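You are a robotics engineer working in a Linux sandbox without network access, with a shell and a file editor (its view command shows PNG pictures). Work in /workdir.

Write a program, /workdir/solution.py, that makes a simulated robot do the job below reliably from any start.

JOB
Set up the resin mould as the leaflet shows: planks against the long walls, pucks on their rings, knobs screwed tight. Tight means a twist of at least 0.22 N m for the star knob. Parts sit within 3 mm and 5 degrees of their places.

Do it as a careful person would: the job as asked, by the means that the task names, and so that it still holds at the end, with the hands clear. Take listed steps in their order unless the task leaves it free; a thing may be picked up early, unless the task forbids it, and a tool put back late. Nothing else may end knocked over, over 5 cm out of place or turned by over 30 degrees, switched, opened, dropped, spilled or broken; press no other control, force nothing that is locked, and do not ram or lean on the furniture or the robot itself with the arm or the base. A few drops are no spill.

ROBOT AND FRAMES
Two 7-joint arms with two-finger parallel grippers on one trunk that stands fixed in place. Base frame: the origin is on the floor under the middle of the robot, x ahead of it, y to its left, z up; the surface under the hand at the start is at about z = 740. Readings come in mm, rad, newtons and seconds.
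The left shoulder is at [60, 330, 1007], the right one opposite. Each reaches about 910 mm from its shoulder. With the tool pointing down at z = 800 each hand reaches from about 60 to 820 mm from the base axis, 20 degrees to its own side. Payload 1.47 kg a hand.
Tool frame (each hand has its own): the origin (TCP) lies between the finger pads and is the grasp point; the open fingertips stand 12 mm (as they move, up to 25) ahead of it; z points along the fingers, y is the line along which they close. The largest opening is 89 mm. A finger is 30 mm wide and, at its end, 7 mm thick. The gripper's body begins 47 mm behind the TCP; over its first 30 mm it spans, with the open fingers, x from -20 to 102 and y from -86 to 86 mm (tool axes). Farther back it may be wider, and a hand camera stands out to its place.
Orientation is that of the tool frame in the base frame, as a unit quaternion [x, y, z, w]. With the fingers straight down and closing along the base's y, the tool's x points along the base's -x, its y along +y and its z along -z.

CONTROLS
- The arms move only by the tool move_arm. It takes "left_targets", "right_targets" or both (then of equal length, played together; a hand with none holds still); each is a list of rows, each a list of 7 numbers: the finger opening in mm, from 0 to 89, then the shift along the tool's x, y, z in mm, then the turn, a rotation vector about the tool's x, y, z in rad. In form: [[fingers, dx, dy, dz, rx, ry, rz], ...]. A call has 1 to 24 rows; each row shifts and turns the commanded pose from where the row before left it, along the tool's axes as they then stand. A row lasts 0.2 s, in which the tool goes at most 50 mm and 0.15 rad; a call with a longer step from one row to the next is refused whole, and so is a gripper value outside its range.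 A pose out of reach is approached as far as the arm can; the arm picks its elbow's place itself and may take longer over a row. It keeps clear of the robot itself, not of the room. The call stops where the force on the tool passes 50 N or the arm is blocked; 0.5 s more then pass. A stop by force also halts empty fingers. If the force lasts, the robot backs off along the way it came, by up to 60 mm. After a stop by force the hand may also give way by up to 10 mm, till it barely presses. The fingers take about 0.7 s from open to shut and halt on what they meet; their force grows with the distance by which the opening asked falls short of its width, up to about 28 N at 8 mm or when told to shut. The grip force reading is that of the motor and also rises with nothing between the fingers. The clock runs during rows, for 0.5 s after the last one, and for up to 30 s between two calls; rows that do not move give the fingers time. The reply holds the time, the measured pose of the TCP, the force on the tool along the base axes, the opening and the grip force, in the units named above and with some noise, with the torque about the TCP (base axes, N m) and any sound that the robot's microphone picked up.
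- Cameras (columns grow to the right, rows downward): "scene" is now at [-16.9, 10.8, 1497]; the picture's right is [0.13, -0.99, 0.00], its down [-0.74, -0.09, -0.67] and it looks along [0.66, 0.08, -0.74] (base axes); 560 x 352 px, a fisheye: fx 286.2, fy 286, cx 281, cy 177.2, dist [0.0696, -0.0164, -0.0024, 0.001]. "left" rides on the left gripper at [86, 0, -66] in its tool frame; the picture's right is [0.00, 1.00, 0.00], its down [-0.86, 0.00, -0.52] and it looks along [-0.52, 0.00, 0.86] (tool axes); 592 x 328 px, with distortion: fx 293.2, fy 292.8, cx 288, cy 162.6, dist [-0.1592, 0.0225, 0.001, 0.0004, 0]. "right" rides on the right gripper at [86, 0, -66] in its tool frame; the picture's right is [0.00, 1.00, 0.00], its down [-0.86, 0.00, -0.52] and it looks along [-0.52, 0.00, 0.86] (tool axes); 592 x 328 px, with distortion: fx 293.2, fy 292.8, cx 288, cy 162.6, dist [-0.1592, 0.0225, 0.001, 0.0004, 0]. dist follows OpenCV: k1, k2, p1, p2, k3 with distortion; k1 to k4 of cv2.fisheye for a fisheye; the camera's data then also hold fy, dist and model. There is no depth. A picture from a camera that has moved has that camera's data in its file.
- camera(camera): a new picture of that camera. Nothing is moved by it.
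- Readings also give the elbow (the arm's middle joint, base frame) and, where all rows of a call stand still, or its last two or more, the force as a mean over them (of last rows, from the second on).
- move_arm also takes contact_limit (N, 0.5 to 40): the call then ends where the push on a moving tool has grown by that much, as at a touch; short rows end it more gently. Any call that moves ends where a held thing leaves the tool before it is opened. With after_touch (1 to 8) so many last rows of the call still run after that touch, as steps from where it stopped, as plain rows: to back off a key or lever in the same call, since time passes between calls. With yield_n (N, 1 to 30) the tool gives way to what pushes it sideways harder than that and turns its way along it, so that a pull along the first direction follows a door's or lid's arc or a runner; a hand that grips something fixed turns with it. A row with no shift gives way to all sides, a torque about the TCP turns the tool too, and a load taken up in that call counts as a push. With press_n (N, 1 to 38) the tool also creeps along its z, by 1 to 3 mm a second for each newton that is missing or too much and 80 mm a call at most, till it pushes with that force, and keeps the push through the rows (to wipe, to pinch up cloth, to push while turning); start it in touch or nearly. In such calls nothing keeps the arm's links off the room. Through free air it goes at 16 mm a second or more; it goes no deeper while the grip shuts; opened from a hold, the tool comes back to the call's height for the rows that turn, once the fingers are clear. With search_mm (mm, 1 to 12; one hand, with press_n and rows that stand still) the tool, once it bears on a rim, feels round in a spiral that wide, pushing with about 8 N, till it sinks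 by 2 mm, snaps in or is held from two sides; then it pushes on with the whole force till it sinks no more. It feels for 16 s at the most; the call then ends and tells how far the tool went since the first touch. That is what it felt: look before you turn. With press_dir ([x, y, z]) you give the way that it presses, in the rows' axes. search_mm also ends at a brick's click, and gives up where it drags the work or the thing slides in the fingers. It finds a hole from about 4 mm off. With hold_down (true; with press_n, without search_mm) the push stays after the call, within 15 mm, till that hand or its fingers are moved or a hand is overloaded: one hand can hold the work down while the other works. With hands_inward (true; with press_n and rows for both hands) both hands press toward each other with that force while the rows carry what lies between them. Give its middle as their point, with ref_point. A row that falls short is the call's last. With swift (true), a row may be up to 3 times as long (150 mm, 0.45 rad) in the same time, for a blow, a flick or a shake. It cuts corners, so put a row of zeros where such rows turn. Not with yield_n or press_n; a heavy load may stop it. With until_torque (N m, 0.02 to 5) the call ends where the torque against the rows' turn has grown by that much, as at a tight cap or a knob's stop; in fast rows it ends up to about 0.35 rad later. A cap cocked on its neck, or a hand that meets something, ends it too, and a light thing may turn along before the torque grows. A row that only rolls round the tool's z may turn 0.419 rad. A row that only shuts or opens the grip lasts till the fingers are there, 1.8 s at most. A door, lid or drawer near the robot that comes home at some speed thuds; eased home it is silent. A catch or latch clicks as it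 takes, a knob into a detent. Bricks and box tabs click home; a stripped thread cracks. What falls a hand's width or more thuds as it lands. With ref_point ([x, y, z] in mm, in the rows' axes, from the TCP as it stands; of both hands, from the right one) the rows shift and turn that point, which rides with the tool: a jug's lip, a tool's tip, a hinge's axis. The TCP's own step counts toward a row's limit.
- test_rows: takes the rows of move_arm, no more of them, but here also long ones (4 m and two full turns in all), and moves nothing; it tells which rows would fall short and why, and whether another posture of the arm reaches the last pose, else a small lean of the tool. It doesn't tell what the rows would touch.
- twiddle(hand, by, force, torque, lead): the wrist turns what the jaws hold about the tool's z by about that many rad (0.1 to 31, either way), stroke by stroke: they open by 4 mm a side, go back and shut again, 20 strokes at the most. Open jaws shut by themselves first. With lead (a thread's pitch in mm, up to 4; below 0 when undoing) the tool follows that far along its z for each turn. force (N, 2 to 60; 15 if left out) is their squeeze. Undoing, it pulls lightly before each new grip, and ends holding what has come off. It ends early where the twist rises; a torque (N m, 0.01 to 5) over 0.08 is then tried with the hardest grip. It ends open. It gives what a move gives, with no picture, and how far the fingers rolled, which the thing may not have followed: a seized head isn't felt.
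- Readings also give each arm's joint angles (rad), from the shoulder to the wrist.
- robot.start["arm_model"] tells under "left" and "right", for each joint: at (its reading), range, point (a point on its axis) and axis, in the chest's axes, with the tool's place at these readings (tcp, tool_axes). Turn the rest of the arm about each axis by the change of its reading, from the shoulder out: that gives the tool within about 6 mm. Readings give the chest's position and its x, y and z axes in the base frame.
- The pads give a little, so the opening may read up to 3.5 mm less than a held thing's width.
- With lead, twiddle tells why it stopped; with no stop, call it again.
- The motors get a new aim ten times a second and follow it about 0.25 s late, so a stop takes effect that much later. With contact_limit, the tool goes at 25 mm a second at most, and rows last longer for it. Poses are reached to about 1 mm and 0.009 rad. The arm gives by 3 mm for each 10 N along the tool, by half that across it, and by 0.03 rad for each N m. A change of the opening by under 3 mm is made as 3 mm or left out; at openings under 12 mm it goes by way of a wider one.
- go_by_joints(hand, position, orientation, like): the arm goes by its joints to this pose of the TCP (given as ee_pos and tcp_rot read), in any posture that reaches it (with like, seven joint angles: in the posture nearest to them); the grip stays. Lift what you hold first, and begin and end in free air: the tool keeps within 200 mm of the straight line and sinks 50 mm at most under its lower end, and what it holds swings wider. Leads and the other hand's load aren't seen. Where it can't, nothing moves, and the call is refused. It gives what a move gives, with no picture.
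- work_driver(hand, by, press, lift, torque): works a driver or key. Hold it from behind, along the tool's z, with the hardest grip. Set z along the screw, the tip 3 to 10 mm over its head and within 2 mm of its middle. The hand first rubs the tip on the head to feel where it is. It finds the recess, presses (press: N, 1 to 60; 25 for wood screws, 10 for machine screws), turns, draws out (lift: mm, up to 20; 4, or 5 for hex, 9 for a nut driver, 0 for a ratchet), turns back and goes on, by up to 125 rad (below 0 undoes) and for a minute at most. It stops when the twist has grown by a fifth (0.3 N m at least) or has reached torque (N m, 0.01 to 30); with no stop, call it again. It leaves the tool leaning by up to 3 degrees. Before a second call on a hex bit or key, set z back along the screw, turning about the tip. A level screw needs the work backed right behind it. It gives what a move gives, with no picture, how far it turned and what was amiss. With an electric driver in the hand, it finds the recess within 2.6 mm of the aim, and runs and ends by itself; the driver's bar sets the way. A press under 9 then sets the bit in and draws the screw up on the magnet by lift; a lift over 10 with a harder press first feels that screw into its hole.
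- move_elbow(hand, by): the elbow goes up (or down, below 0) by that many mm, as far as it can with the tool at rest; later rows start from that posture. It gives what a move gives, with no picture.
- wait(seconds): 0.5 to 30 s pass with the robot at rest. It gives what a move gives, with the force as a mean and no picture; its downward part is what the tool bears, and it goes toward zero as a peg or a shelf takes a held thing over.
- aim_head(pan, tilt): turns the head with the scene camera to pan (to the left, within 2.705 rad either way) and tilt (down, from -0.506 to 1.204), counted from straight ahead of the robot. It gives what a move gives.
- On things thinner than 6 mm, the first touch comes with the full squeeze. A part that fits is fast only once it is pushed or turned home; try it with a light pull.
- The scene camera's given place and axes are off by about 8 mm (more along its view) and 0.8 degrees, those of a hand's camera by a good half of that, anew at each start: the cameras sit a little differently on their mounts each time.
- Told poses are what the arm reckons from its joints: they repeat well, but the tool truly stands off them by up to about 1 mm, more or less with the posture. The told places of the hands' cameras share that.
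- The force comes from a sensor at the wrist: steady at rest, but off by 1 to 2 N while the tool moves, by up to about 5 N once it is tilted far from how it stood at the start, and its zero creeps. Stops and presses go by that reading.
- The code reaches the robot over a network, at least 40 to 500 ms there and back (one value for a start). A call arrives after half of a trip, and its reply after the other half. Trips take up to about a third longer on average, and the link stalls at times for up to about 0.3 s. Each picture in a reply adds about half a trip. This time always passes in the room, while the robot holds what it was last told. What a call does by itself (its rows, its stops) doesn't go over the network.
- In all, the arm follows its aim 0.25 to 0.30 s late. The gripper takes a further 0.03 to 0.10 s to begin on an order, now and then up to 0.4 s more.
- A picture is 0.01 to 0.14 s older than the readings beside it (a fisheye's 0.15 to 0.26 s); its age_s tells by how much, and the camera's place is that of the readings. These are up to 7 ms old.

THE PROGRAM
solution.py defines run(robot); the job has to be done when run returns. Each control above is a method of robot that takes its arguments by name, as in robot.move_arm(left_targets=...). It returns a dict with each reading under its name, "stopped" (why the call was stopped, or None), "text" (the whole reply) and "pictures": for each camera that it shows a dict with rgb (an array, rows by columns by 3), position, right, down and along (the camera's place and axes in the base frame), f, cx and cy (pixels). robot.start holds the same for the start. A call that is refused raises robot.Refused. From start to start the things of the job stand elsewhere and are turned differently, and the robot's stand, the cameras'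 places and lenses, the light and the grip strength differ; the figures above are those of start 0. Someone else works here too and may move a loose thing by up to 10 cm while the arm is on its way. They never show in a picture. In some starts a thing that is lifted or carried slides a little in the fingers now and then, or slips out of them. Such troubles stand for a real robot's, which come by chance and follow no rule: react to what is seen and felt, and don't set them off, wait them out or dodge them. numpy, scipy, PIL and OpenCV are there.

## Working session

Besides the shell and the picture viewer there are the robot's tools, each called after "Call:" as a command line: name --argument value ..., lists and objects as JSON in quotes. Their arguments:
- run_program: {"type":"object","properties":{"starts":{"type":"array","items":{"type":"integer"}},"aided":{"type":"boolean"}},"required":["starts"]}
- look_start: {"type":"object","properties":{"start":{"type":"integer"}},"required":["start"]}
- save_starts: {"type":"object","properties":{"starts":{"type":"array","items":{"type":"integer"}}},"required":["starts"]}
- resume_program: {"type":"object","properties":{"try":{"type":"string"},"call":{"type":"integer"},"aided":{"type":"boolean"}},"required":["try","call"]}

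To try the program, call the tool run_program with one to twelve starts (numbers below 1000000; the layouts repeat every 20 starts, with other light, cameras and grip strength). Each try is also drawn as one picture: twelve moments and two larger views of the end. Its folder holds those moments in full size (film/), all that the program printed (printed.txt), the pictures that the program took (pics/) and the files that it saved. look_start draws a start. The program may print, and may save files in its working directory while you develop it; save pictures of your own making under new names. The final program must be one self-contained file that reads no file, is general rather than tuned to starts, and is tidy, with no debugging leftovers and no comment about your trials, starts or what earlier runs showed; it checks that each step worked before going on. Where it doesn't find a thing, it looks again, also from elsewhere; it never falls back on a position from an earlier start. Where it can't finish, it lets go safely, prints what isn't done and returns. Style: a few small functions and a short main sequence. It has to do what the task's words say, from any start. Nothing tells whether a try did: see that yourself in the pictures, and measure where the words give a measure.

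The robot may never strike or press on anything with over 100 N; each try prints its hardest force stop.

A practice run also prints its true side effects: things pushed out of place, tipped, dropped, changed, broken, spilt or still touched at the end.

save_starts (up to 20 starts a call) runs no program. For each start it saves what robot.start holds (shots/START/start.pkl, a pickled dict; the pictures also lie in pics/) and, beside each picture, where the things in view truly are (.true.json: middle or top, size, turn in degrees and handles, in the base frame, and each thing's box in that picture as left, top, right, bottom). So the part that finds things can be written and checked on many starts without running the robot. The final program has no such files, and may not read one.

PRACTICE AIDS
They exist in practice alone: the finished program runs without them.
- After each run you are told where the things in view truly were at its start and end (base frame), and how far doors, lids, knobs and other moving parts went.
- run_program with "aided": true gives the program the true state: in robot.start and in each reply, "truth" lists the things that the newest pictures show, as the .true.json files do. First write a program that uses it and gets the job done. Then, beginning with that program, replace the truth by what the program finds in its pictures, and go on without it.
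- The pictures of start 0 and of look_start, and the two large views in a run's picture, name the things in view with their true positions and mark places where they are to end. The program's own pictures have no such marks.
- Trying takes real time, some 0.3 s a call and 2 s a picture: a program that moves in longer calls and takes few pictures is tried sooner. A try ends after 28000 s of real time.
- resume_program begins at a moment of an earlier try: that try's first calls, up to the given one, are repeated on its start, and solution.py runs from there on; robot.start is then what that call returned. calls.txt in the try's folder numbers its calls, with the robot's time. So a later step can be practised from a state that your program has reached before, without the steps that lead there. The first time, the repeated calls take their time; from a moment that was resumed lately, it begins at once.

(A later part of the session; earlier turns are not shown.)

Call:
run_program --starts '[180,182,183,184,185,187,188,189,190,191]' --aided true

```text
start 180: the program ran to its end; ended at 1424 s after 823 calls; force stops 0; side effects: none; picture: runs/034_start180/film.png
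truly, at the start (base frame, mm): long mould wall middle [492.0, 212.0, 761.0], turned -6.0 degrees; short mould wall middle [484.0, -341.0, 761.0], turned -5.0 degrees; clamp bar middle [459.0, -202.0, 747.0], turned -6.0 degrees; long mould wall middle [458.0, 262.0, 761.0], turned 6.0 degrees; short mould wall middle [418.0, -451.0, 761.0], turned -101.0 degrees; clamp bar middle [452.0, -270.0, 747.0], turned -2.0 degrees; pale oak plank middle [606.0, 335.0, 750.0], turned 0.0 degrees; dark oak plank middle [440.0, 456.0, 750.0], turned -174.0 degrees; bow tie middle [563.0, -433.0, 748.0], turned 77.0 degrees; pressure puck middle [303.0, 200.0, 748.0], turned -90.0 degrees; pressure puck middle [295.0, 117.0, 748.0], turned 100.0 degrees; pressure puck middle [303.0, 64.0, 748.0], turned -99.0 degrees; pressure puck middle [296.0, 2.0, 748.0], turned -95.0 degrees; star knob middle [295.0, -64.0, 750.0], turned -96.0 degrees; star knob middle [276.0, -124.0, 750.0], turned -176.0 degrees; star knob middle [261.0, -195.0, 750.0], turned -56.0 degrees
truly, at the end (base frame, mm): long mould wall middle [415.0, 17.0, 773.0], turned -96.0 degrees; short mould wall middle [505.0, 135.0, 773.0], turned -6.0 degrees; clamp bar middle [484.0, -57.0, 802.0], turned -6.0 degrees; long mould wall middle [567.0, 1.0, 773.0], turned 84.0 degrees; short mould wall middle [478.0, -116.0, 773.0], turned -6.0 degrees; clamp bar middle [499.0, 78.0, 802.0], turned -6.0 degrees; pale oak plank middle [448.0, 15.0, 768.0], turned -96.0 degrees; dark oak plank middle [535.0, 5.0, 768.0], turned 84.0 degrees; bow tie middle [492.0, 11.0, 778.0], turned 84.0 degrees; pressure puck middle [433.0, -53.0, 786.0], turned 159.0 degrees; pressure puck middle [533.0, -63.0, 786.0],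 turned 26.0 degrees; pressure puck middle [548.0, 73.0, 786.0], turned -166.0 degrees; pressure puck middle [448.0, 82.0, 786.0], turned -40.0 degrees; star knob middle [602.0, 66.0, 819.0], turned -56.0 degrees; star knob middle [588.0, -69.0, 819.0], turned -142.0 degrees; star knob middle [393.0, 88.0, 819.0], turned 74.0 degrees
calls 823 time 1423.9

start 182: the program ran to its end; ended at 1960 s after 1194 calls; force stops 0; side effects: none; picture: runs/034_start182/film.png
truly, at the start (base frame, mm): long mould wall middle [692.0, 262.0, 761.0], turned -6.0 degrees; short mould wall middle [717.0, -284.0, 761.0], turned 7.0 degrees; clamp bar middle [715.0, -162.0, 747.0], turned 1.0 degrees; long mould wall middle [712.0, 331.0, 761.0], turned -4.0 degrees; short mould wall middle [689.0, -411.0, 761.0], turned -38.0 degrees; clamp bar middle [652.0, -236.0, 747.0], turned 0.0 degrees; pale oak plank middle [736.0, 408.0, 750.0], turned -6.0 degrees; dark oak plank middle [770.0, 534.0, 750.0], turned -10.0 degrees; bow tie middle [497.0, -296.0, 748.0], turned -90.0 degrees; pressure puck middle [505.0, 232.0, 748.0], turned -112.0 degrees; pressure puck middle [521.0, 172.0, 748.0], turned -92.0 degrees; pressure puck middle [508.0, 118.0, 748.0], turned -92.0 degrees; pressure puck middle [493.0, 66.0, 748.0], turned 159.0 degrees; star knob middle [517.0, -1.0, 750.0], turned -95.0 degrees; star knob middle [466.0, -85.0, 750.0], turned -77.0 degrees; star knob middle [514.0, -153.0, 750.0], turned -39.0 degrees
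truly, at the end (base frame, mm): long mould wall middle [763.0, 48.0, 773.0], turned 83.0 degrees; short mould wall middle [703.0, 182.0, 773.0], turned -7.0 degrees; clamp bar middle [680.0, -10.0, 802.0], turned -7.0 degrees; long mould wall middle [612.0, 66.0, 773.0], turned -97.0 degrees; short mould wall middle [673.0, -69.0, 773.0], turned -7.0 degrees; clamp bar middle [696.0, 125.0, 802.0], turned -7.0 degrees; pale oak plank middle [646.0, 63.0, 768.0], turned -96.0 degrees; dark oak plank middle [731.0, 51.0, 768.0], turned 83.0 degrees; bow tie middle [688.0, 57.0, 778.0], turned -98.0 degrees; pressure puck middle [746.0, 116.0, 786.0], turned 165.0 degrees; pressure puck middle [646.0, 129.0, 786.0], turned -48.0 degrees; pressure puck middle [630.0, -4.0, 786.0], turned 172.0 degrees; star knob middle [800.0, 112.0, 819.0], turned 176.0 degrees; star knob middle [591.0, 137.0, 819.0], turned -105.0 degrees; star knob middle [784.0, -23.0, 819.0], turned -146.0 degrees; star knob middle [575.0, 2.0, 819.0], turned 93.0 degrees
calls 1194 time 1959.4

start 183: the program ran to its end; ended at 1885 s after 958 calls; force stops 0; side effects: none; picture: runs/034_start183/film.png
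truly, at the start (base frame, mm): long mould wall middle [642.0, 212.0, 761.0], turned -6.0 degrees; short mould wall middle [592.0, -345.0, 761.0], turned 0.0 degrees; clamp bar middle [604.0, -208.0, 747.0], turned 0.0 degrees; long mould wall middle [674.0, 301.0, 761.0], turned 2.0 degrees; short mould wall middle [635.0, -380.0, 761.0], turned -6.0 degrees; clamp bar middle [671.0, -259.0, 747.0], turned 3.0 degrees; pale oak plank middle [773.0, 354.0, 750.0], turned 1.0 degrees; dark oak plank middle [697.0, 453.0, 750.0], turned -177.0 degrees; bow tie middle [643.0, -451.0, 748.0], turned 12.0 degrees; pressure puck middle [470.0, 177.0, 748.0], turned -92.0 degrees; pressure puck middle [470.0, 130.0, 748.0], turned -93.0 degrees; pressure puck middle [406.0, 91.0, 748.0], turned -33.0 degrees; pressure puck middle [433.0, 34.0, 748.0], turned -159.0 degrees; star knob middle [448.0, -27.0, 750.0], turned 117.0 degrees; star knob middle [464.0, -94.0, 750.0], turned -73.0 degrees; star knob middle [433.0, -209.0, 750.0], turned -32.0 degrees
truly, at the end (base frame, mm): long mould wall middle [715.0, -4.0, 773.0], turned 83.0 degrees; short mould wall middle [654.0, 130.0, 773.0], turned 173.0 degrees; clamp bar middle [647.0, 73.0, 802.0], turned 173.0 degrees; long mould wall middle [564.0, 13.0, 773.0], turned -97.0 degrees; short mould wall middle [625.0, -120.0, 773.0], turned -6.0 degrees; clamp bar middle [632.0, -62.0, 802.0], turned -7.0 degrees; pale oak plank middle [596.0, 10.0, 768.0], turned -96.0 degrees; dark oak plank middle [683.0, 0.0, 768.0], turned 83.0 degrees; bow tie middle [640.0, 5.0, 778.0], turned 84.0 degrees; pressure puck middle [680.0, -68.0, 786.0], turned 150.0 degrees; star knob middle [751.0, 61.0, 819.0], turned 58.0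 degrees; star knob middle [542.0, 84.0, 819.0], turned 154.0 degrees; star knob middle [527.0, -51.0, 819.0], turned -44.0 degrees; star knob middle [736.0, -74.0, 819.0], turned -148.0 degrees
16 the star knob slipped out
calls 958 time 1884.7

start 184: the program ran to its end; ended at 1996 s after 890 calls; force stops 0; side effects: none; picture: runs/034_start184/film.png
truly, at the start (base frame, mm): long mould wall middle [592.0, 162.0, 761.0], turned -6.0 degrees; short mould wall middle [551.0, -379.0, 761.0], turned 5.0 degrees; clamp bar middle [550.0, -254.0, 747.0], turned -4.0 degrees; long mould wall middle [637.0, 201.0, 761.0], turned 1.0 degrees; short mould wall middle [501.0, -529.0, 761.0], turned -16.0 degrees; clamp bar middle [559.0, -326.0, 747.0], turned 1.0 degrees; pale oak plank middle [541.0, 276.0, 750.0], turned -4.0 degrees; dark oak plank middle [610.0, 410.0, 750.0], turned -16.0 degrees; bow tie middle [408.0, -444.0, 748.0], turned -141.0 degrees; pressure puck middle [412.0, 137.0, 748.0], turned -76.0 degrees; pressure puck middle [411.0, 81.0, 748.0], turned -79.0 degrees; pressure puck middle [392.0, 7.0, 748.0], turned 161.0 degrees; pressure puck middle [388.0, -45.0, 748.0], turned 14.0 degrees; star knob middle [389.0, -106.0, 750.0], turned -93.0 degrees; star knob middle [359.0, -177.0, 750.0], turned -79.0 degrees; star knob middle [381.0, -276.0, 750.0], turned -58.0 degrees
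truly, at the end (base frame, mm): long mould wall middle [509.0, -30.0, 773.0], turned -95.0 degrees; short mould wall middle [575.0, -162.0, 773.0], turned -5.0 degrees; clamp bar middle [580.0, -103.0, 802.0], turned -5.0 degrees; long mould wall middle [661.0, -43.0, 773.0], turned 85.0 degrees; short mould wall middle [595.0, 89.0, 773.0], turned 175.0 degrees; clamp bar middle [591.0, 32.0, 802.0], turned -5.0 degrees; pale oak plank middle [541.0, -32.0, 768.0], turned -95.0 degrees; dark oak plank middle [629.0, -39.0, 768.0], turned 85.0 degrees; bow tie middle [586.0, -35.0, 778.0], turned -94.0 degrees; pressure puck middle [528.0, -100.0, 786.0], turned -136.0 degrees; pressure puck middle [540.0, 37.0, 786.0], turned -23.0 degrees; pressure puck middle [641.0, 28.0, 786.0], turned -151.0 degrees; pressure puck middle [629.0, -108.0, 786.0], turned -34.0 degrees; star knob middle [695.0, 22.0, 819.0], turned -118.0 degrees; star knob middle [486.0, 40.0, 819.0], turned -44.0 degrees; star knob middle [684.0, -113.0, 819.0], turned -143.0 degrees
3 the part doesn't go home
calls 890 time 1995.1

start 185: the program ran to its end; ended at 1505 s after 879 calls; force stops 0; side effects: none; picture: runs/034_start185/film.png
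truly, at the start (base frame, mm): long mould wall middle [545.0, 115.0, 761.0], turned 2.0 degrees; short mould wall middle [585.0, -474.0, 761.0], turned -8.0 degrees; clamp bar middle [525.0, -310.0, 747.0], turned 0.0 degrees; long mould wall middle [528.0, 162.0, 761.0], turned -1.0 degrees; short mould wall middle [577.0, -554.0, 761.0], turned 145.0 degrees; clamp bar middle [493.0, -366.0, 747.0], turned -2.0 degrees; pale oak plank middle [489.0, 227.0, 750.0], turned -5.0 degrees; dark oak plank middle [558.0, 380.0, 750.0], turned -14.0 degrees; bow tie middle [350.0, -474.0, 748.0], turned 165.0 degrees; pressure puck middle [351.0, 103.0, 748.0], turned -103.0 degrees; pressure puck middle [337.0, 39.0, 748.0], turned 18.0 degrees; pressure puck middle [369.0, -53.0, 748.0], turned 62.0 degrees; pressure puck middle [315.0, -121.0, 748.0], turned 34.0 degrees; star knob middle [373.0, -170.0, 750.0], turned -87.0 degrees; star knob middle [331.0, -233.0, 750.0], turned 99.0 degrees; star knob middle [352.0, -293.0, 750.0], turned -72.0 degrees
truly, at the end (base frame, mm): long mould wall middle [465.0, -86.0, 773.0], turned -96.0 degrees; short mould wall middle [528.0, -219.0, 773.0], turned -6.0 degrees; clamp bar middle [534.0, -160.0, 802.0], turned -6.0 degrees; long mould wall middle [617.0, -102.0, 773.0], turned 84.0 degrees; short mould wall middle [554.0, 32.0, 773.0], turned 174.0 degrees; clamp bar middle [549.0, -25.0, 802.0], turned -6.0 degrees; pale oak plank middle [497.0, -89.0, 768.0], turned -96.0 degrees; dark oak plank middle [585.0, -99.0, 768.0], turned 84.0 degrees; bow tie middle [541.0, -94.0, 778.0], turned -96.0 degrees; pressure puck middle [583.0, -166.0, 786.0], turned -166.0 degrees; pressure puck middle [498.0, -20.0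, 786.0], turned 100.0 degrees; pressure puck middle [483.0, -156.0, 786.0], turned 85.0 degrees; star knob middle [444.0, -15.0, 819.0], turned -97.0 degrees; star knob middle [638.0, -172.0, 819.0], turned -25.0 degrees; star knob middle [653.0, -37.0, 819.0], turned 115.0 degrees; star knob middle [429.0, -150.0, 819.0], turned 14.0 degrees
calls 879 time 1504.9

start 187: the program ran to its end; ended at 1703 s after 883 calls; force stops 0; side effects: none; picture: runs/034_start187/film.png
truly, at the start (base frame, mm): long mould wall middle [492.0, 62.0, 761.0], turned -6.0 degrees; short mould wall middle [508.0, -473.0, 761.0], turned -13.0 degrees; clamp bar middle [444.0, -358.0, 747.0], turned 2.0 degrees; long mould wall middle [523.0, 122.0, 761.0], turned -4.0 degrees; short mould wall middle [447.0, -587.0, 761.0], turned 76.0 degrees; clamp bar middle [501.0, -404.0, 747.0], turned 0.0 degrees; pale oak plank middle [488.0, 185.0, 750.0], turned -1.0 degrees; dark oak plank middle [575.0, 325.0, 750.0], turned -168.0 degrees; bow tie middle [296.0, -496.0, 748.0], turned 52.0 degrees; pressure puck middle [314.0, 47.0, 748.0], turned -119.0 degrees; pressure puck middle [319.0, -89.0, 748.0], turned -102.0 degrees; pressure puck middle [318.0, -35.0, 748.0], turned 69.0 degrees; pressure puck middle [284.0, -140.0, 748.0], turned -115.0 degrees; star knob middle [277.0, -219.0, 750.0], turned -125.0 degrees; star knob middle [293.0, -286.0, 750.0], turned -76.0 degrees; star knob middle [281.0, -349.0, 750.0], turned -56.0 degrees
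truly, at the end (base frame, mm): long mould wall middle [416.0, -135.0, 773.0], turned -96.0 degrees; short mould wall middle [506.0, -17.0, 773.0], turned -6.0 degrees; clamp bar middle [486.0, -210.0, 802.0], turned -6.0 degrees; long mould wall middle [568.0, -151.0, 773.0], turned 84.0 degrees; short mould wall middle [480.0, -269.0, 773.0], turned 174.0 degrees; clamp bar middle [500.0, -75.0, 802.0], turned -6.0 degrees; pale oak plank middle [449.0, -138.0, 768.0], turned -96.0 degrees; dark oak plank middle [536.0, -148.0, 768.0], turned 84.0 degrees; bow tie middle [492.0, -143.0, 778.0], turned 84.0 degrees; pressure puck middle [534.0, -215.0, 786.0], turned 172.0 degrees; pressure puck middle [449.0, -70.0, 786.0], turned -56.0 degrees; pressure puck middle [549.0, -81.0, 786.0], turned 119.0 degrees; pressure puck middle [434.0, -204.0, 786.0], turned -52.0 degrees; star knob middle [590.0, -221.0, 819.0], turned -1.0 degrees; star knob middle [395.0, -64.0, 819.0], turned 114.0 degrees; star knob middle [381.0, -199.0, 819.0], turned 94.0 degrees
5 the fingers met something on their way to the dark plank
calls 883 time 1702.3

start 188: the program ran to its end; ended at 1939 s after 1002 calls; force stops 0; side effects: none; picture: runs/034_start188/film.png
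truly, at the start (base frame, mm): long mould wall middle [592.0, 162.0, 761.0], turned -6.0 degrees; short mould wall middle [643.0, -381.0, 761.0], turned 3.0 degrees; clamp bar middle [542.0, -249.0, 747.0], turned 1.0 degrees; long mould wall middle [597.0, 212.0, 761.0], turned -6.0 degrees; short mould wall middle [569.0, -491.0, 761.0], turned 89.0 degrees; clamp bar middle [609.0, -322.0, 747.0], turned -8.0 degrees; pale oak plank middle [640.0, 285.0, 750.0], turned -2.0 degrees; dark oak plank middle [612.0, 414.0, 750.0], turned 160.0 degrees; bow tie middle [451.0, -427.0, 748.0], turned 89.0 degrees; pressure puck middle [417.0, 163.0, 748.0], turned -80.0 degrees; pressure puck middle [396.0, 82.0, 748.0], turned -79.0 degrees; pressure puck middle [409.0, 20.0, 748.0], turned -111.0 degrees; pressure puck middle [415.0, -77.0, 748.0], turned -101.0 degrees; star knob middle [350.0, -88.0, 750.0], turned 82.0 degrees; star knob middle [416.0, -132.0, 750.0], turned -112.0 degrees; star knob middle [377.0, -218.0, 750.0], turned -35.0 degrees
truly, at the end (base frame, mm): long mould wall middle [667.0, -51.0, 773.0], turned 83.0 degrees; short mould wall middle [577.0, -168.0, 773.0], turned -7.0 degrees; clamp bar middle [583.0, -109.0, 802.0], turned -7.0 degrees; long mould wall middle [515.0, -33.0, 773.0], turned -97.0 degrees; short mould wall middle [606.0, 83.0, 773.0], turned 173.0 degrees; clamp bar middle [598.0, 26.0, 802.0], turned -7.0 degrees; pale oak plank middle [548.0, -37.0, 768.0], turned -97.0 degrees; dark oak plank middle [635.0, -47.0, 768.0], turned 83.0 degrees; bow tie middle [592.0, -43.0, 778.0], turned 83.0 degrees; pressure puck middle [632.0, -115.0, 786.0], turned -143.0 degrees; pressure puck middle [533.0, -103.0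, 786.0], turned 76.0 degrees; star knob middle [495.0, 38.0, 819.0], turned 92.0 degrees; star knob middle [687.0, -122.0, 819.0], turned -86.0 degrees; star knob middle [479.0, -97.0, 819.0], turned -47.0 degrees; star knob middle [703.0, 13.0, 819.0], turned -1.0 degrees
7 the bow tie doesn't go in
8 the puck slipped out
10 the left hand was stopped on its way
11 the fingers met something on their way to the puck
calls 1002 time 1938.1

start 189: the program ran to its end; ended at 1565 s after 920 calls; force stops 0; side effects: none; picture: runs/034_start189/film.png
truly, at the start (base frame, mm): long mould wall middle [642.0, 212.0, 761.0], turned -6.0 degrees; short mould wall middle [621.0, -332.0, 761.0], turned 1.0 degrees; clamp bar middle [609.0, -202.0, 747.0], turned -6.0 degrees; long mould wall middle [660.0, 267.0, 761.0], turned -3.0 degrees; short mould wall middle [792.0, -383.0, 761.0], turned -85.0 degrees; clamp bar middle [623.0, -271.0, 747.0], turned 3.0 degrees; pale oak plank middle [654.0, 329.0, 750.0], turned -6.0 degrees; dark oak plank middle [599.0, 446.0, 750.0], turned -21.0 degrees; bow tie middle [437.0, -429.0, 748.0], turned -41.0 degrees; pressure puck middle [460.0, 182.0, 748.0], turned -103.0 degrees; pressure puck middle [453.0, 119.0, 748.0], turned -85.0 degrees; pressure puck middle [454.0, 59.0, 748.0], turned 132.0 degrees; pressure puck middle [448.0, 1.0, 748.0], turned -90.0 degrees; star knob middle [442.0, -61.0, 750.0], turned -116.0 degrees; star knob middle [461.0, -132.0, 750.0], turned -74.0 degrees; star knob middle [426.0, -192.0, 750.0], turned -5.0 degrees
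truly, at the end (base frame, mm): long mould wall middle [565.0, 14.0, 773.0], turned -96.0 degrees; short mould wall middle [628.0, -120.0, 773.0], turned -6.0 degrees; clamp bar middle [634.0, -61.0, 802.0], turned -6.0 degrees; long mould wall middle [717.0, -2.0, 773.0], turned 84.0 degrees; short mould wall middle [654.0, 131.0, 773.0], turned -6.0 degrees; clamp bar middle [648.0, 74.0, 802.0], turned 174.0 degrees; pale oak plank middle [597.0, 11.0, 768.0], turned -96.0 degrees; dark oak plank middle [685.0, 1.0, 768.0], turned 84.0 degrees; bow tie middle [641.0, 6.0, 778.0], turned -96.0 degrees; pressure puck middle [683.0, -67.0, 786.0], turned -135.0 degrees; star knob middle [543.0, 84.0, 819.0], turned -146.0 degrees; star knob middle [752.0, 62.0, 819.0], turned 58.0 degrees; star knob middle [529.0, -51.0, 819.0], turned -44.0 degrees; star knob middle [738.0, -73.0, 819.0], turned 147.0 degrees
calls 920 time 1565.3

start 190: the program ran to its end; ended at 1504 s after 833 calls; force stops 0; side effects: none; picture: runs/034_start190/film.png
truly, at the start (base frame, mm): long mould wall middle [542.0, 162.0, 761.0], turned -6.0 degrees; short mould wall middle [584.0, -417.0, 761.0], turned -15.0 degrees; clamp bar middle [499.0, -253.0, 747.0], turned 1.0 degrees; long mould wall middle [508.0, 220.0, 761.0], turned 0.0 degrees; short mould wall middle [382.0, -470.0, 761.0], turned 95.0 degrees; clamp bar middle [486.0, -321.0, 747.0], turned -4.0 degrees; pale oak plank middle [586.0, 282.0, 750.0], turned 5.0 degrees; dark oak plank middle [637.0, 376.0, 750.0], turned -2.0 degrees; bow tie middle [551.0, -501.0, 748.0], turned 109.0 degrees; pressure puck middle [360.0, 170.0, 748.0], turned -88.0 degrees; pressure puck middle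 [356.0, 81.0, 748.0], turned 54.0 degrees; pressure puck middle [335.0, 10.0, 748.0], turned 98.0 degrees; pressure puck middle [341.0, -44.0, 748.0], turned 11.0 degrees; star knob middle [311.0, -110.0, 750.0], turned 132.0 degrees; star knob middle [362.0, -183.0, 750.0], turned -78.0 degrees; star knob middle [311.0, -259.0, 750.0], turned 98.0 degrees
truly, at the end (base frame, mm): long mould wall middle [616.0, -48.0, 773.0], turned 84.0 degrees; short mould wall middle [554.0, 85.0, 773.0], turned -6.0 degrees; clamp bar middle [534.0, -107.0, 802.0], turned -6.0 degrees; long mould wall middle [464.0, -33.0, 773.0], turned -96.0 degrees; short mould wall middle [528.0, -166.0, 773.0], turned 174.0 degrees; clamp bar middle [548.0, 29.0, 802.0], turned -6.0 degrees; pale oak plank middle [496.0, -36.0, 768.0], turned -96.0 degrees; dark oak plank middle [584.0, -45.0, 768.0], turned 84.0 degrees; bow tie middle [541.0, -40.0, 778.0], turned 85.0 degrees; pressure puck middle [482.0, -103.0, 786.0], turned -152.0 degrees; pressure puck middle [583.0, -112.0, 786.0], turned 1.0 degrees; pressure puck middle [497.0, 33.0, 786.0], turned 40.0 degrees; star knob middle [652.0, 17.0, 819.0], turned 173.0 degrees; star knob middle [638.0, -118.0, 819.0], turned 34.0 degrees; star knob middle [429.0, -97.0, 819.0], turned -125.0 degrees; star knob middle [443.0, 38.0, 819.0], turned 85.0 degrees
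6 the fingers missed the pale plank
calls 833 time 1503.8

start 191: the program ran to its end; ended at 1727 s after 962 calls; force stops 0; side effects: none; picture: runs/034_start191/film.png
truly, at the start (base frame, mm): long mould wall middle [642.0, 162.0, 761.0], turned -6.0 degrees; short mould wall middle [693.0, -458.0, 761.0], turned 63.0 degrees; clamp bar middle [641.0, -254.0, 747.0], turned -2.0 degrees; long mould wall middle [621.0, 215.0, 761.0], turned -7.0 degrees; short mould wall middle [556.0, -538.0, 761.0], turned -93.0 degrees; clamp bar middle [653.0, -339.0, 747.0], turned 3.0 degrees; pale oak plank middle [607.0, 306.0, 750.0], turned 3.0 degrees; dark oak plank middle [699.0, 426.0, 750.0], turned 174.0 degrees; bow tie middle [488.0, -470.0, 748.0], turned -132.0 degrees; pressure puck middle [443.0, 141.0, 748.0], turned -99.0 degrees; pressure puck middle [464.0, 85.0, 748.0], turned -99.0 degrees; pressure puck middle [454.0, -2.0, 748.0], turned -87.0 degrees; pressure puck middle [460.0, -107.0, 748.0], turned -96.0 degrees; star knob middle [470.0, -185.0, 750.0], turned -88.0 degrees; star knob middle [407.0, -174.0, 750.0], turned -172.0 degrees; star knob middle [419.0, -271.0, 750.0], turned -76.0 degrees
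truly, at the end (base frame, mm): long mould wall middle [715.0, -53.0, 773.0], turned 84.0 degrees; short mould wall middle [627.0, -170.0, 773.0], turned -6.0 degrees; clamp bar middle [633.0, -111.0, 802.0], turned -6.0 degrees; long mould wall middle [564.0, -36.0, 773.0], turned -96.0 degrees; short mould wall middle [654.0, 81.0, 773.0], turned -6.0 degrees; clamp bar middle [647.0, 24.0, 802.0], turned -6.0 degrees; pale oak plank middle [596.0, -40.0, 768.0], turned -96.0 degrees; dark oak plank middle [683.0, -50.0, 768.0], turned 84.0 degrees; bow tie middle [640.0, -45.0, 778.0], turned -96.0 degrees; pressure puck middle [581.0, -107.0, 786.0], turned -138.0 degrees; pressure puck middle [682.0, -118.0, 786.0], turned -137.0 degrees; star knob middle [542.0, 34.0, 819.0], turned -86.0 degrees; star knob middle [528.0, -101.0, 819.0], turned -166.0 degrees; star knob middle [737.0, -123.0, 819.0], turned -144.0 degrees; star knob middle [751.0, 12.0, 819.0], turned -16.0 degrees
calls 962 time 1726.3
```

```bash
cd /workdir; python3 dev/ev.py 034 | cut -c1-220; grep -h RETEST runs/034_*/log.txt | cut -c1-260; cat dev/build.sh; cat dev/ev.py
```

```text
034_start180 n=16 base 491,9,-6.0 bow(0,0):[0.9,1.8,0.0]
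034_start182 n=16 base 688,57,-6.8 pale(-44,0):[1.9,1.1,0.0] press(50,68):[1.0,-2.4,-0.5]
034_start183 n=16 base 639,5,-6.4 
034_start184 n=16 base 585,-37,-4.7 clamp(0,-68):[0.5,1.4,0.0] bow(0,0):[0.9,1.7,0.0] press(-50,-68):[-1.5,0.1,-0.5] press(-50,68):[-0.9,1.6,-0.5]
034_start185 n=16 base 541,-94,-6.0 
034_start187 n=16 base 492,-143,-6.0 press(-50,-68):[-1.8,1.0,-0.5]
034_start188 n=16 base 591,-42,-6.7 press(-50,68):[-1.3,-1.4,-0.5]
034_start189 n=16 base 641,6,-6.0 
034_start190 n=15 base 540,-40,-5.8 clamp(0,68):[0.4,1.7,0.0] press(-50,-68):[-1.8,-0.4,-0.5]
034_start191 n=16 base 640,-44,-6.1 press(-50,-68):[-1.8,-0.4,-0.5]
RETEST [(0.2, 0.42)]
RETEST [(0.3, 0.44)]
RETEST [(0.2, 0.81)]
RETEST [(0.2, 0.64)]
RETEST [(0.5, 0.6)]
RETEST [(0.3, 0.45)]
RETEST [(0.3, 0.82)]
RETEST [(0.2, 0.76)]
RETEST [(0.6, 0.56)]
RETEST [(0.4, 0.5)]
RETEST [(0.0, 0.55)]
RETEST [(0.4, 0.3), (1.5, 0.28), (2.7, 0.4)]
RETEST [(0.2, 0.64)]
RETEST [(0.4, 0.45)]
RETEST [(-0.0, 0.45)]
RETEST [(0.1, 0.78)]
RETEST [(0.3, 0.66)]
RETEST [(0.3, 0.38)]
RETEST [(0.7, 0.25), (1.9, 0.35)]
RETEST [(0.2, 0.71)]
RETEST [(0.8, -0.01), (2.0, -0.04), (3.4, -0.12), (4.6, -0.14), (5.9, -0.1), (6.6, 0.06), (7.4, 0.32)]
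RETEST [(0.2, 0.6)]
RETEST [(0.2, 0.73)]
RETEST [(0.1, 0.48)]
RETEST [(0.2, 0.41)]
RETEST [(0.2, 0.57)]
RETEST [(0.1, 0.41)]
RETEST [(0.4, 0.24), (1.4, 0.47)]
RETEST [(0.1, 0.65)]
RETEST [(0.2, 0.53)]
RETEST [(0.8, 0.24), (2.1, 0.18), (3.1, 0.17), (4.2, 0.23), (4.8, 0.69)]
RETEST [(0.1, 0.38)]
RETEST [(0.2, 0.27), (0.9, 0.65)]
RETEST [(0.2, 0.65)]
RETEST [(0.4, 0.28), (1.6, 0.33)]
RETEST [(0.3, 0.72)]
RETEST [(0.1, 0.57)]
RETEST [(0.5, 0.61)]
RETEST [(0.2, 0.62)]
RETEST [(0.1, 0.54)]
#!/bin/bash
cd /workdir; cat dev/p[0-9]_*.py > solution.py
for f in "$@"; do cat dev/$f.py >> solution.py; done
python3 -m pyflakes solution.py 2>/dev/null | grep -v redefinition; python3 -c "import ast;ast.parse(open('/workdir/solution.py').read())"; wc -l solution.py
import sys,glob,pickle,numpy as np
N={'long':[(76,0,33),(-76,0,33)],'short':[(0,126,33),(0,-126,33)],'dark':[(44,0,28)],'pale':[(-44,0,28)],'bow':[(0,0,38)],
'pressure':[(x,y,46.5) for x in(50,-50) for y in(68,-68)],'clamp':[(0,68,62),(0,-68,62)],'star':[(x,y,79.5) for x in(105,-105) for y in(68,-68)]}
def ev(L):
    L=[t for t in L if t['name'].split()[0] in N]
    c=np.mean([t['centre'][:2] for t in L if 'wall' in t['name']],0); a=np.radians(-6)
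    for it in range(4):
        R=np.array([[np.cos(a),-np.sin(a)],[np.sin(a),np.cos(a)]]); A=[];B=[];out=[]
        for t in L:
            k=t['name'].split()[0]; p=(np.array(t['centre'][:2])-c)@R; q=min(N[k],key=lambda q:np.hypot(*(p-q[:2])))
            e=np.r_[p-q[:2],t['centre'][2]-740-q[2]]; out.append((k,q,e,t))
            if k in('long','short','star') and np.linalg.norm(e)<8: A+=[[1,0,-q[1]],[0,1,q[0]]];B+=list(e[:2])
        d=np.linalg.lstsq(np.array(A,float),np.array(B),rcond=None)[0]; c=c+R@d[:2]; a+=d[2]
    return 'n=%d base %.0f,%.0f,%.1f '%(len(L),*c,np.degrees(a))+' '.join('%s%s:%s%s'%(k[:5],q[:2],np.round(e,1).tolist(),' tilt%d'%t['tilt'] if t['tilt']>1 else '') for k,q,e,t in out if np.linalg.norm(e)>1.5 or t['tilt']>1).replace(', ',',')
if __name__=='__main__':
  for f in sorted(glob.glob(f'/workdir/runs/{sys.argv[1]}*/truth.pkl')):
    T=pickle.load(open(f,'rb'))
    try: print(f.split('/')[3],ev(T[-1][1])[:400])
    except Exception as e: print(f,e)
```

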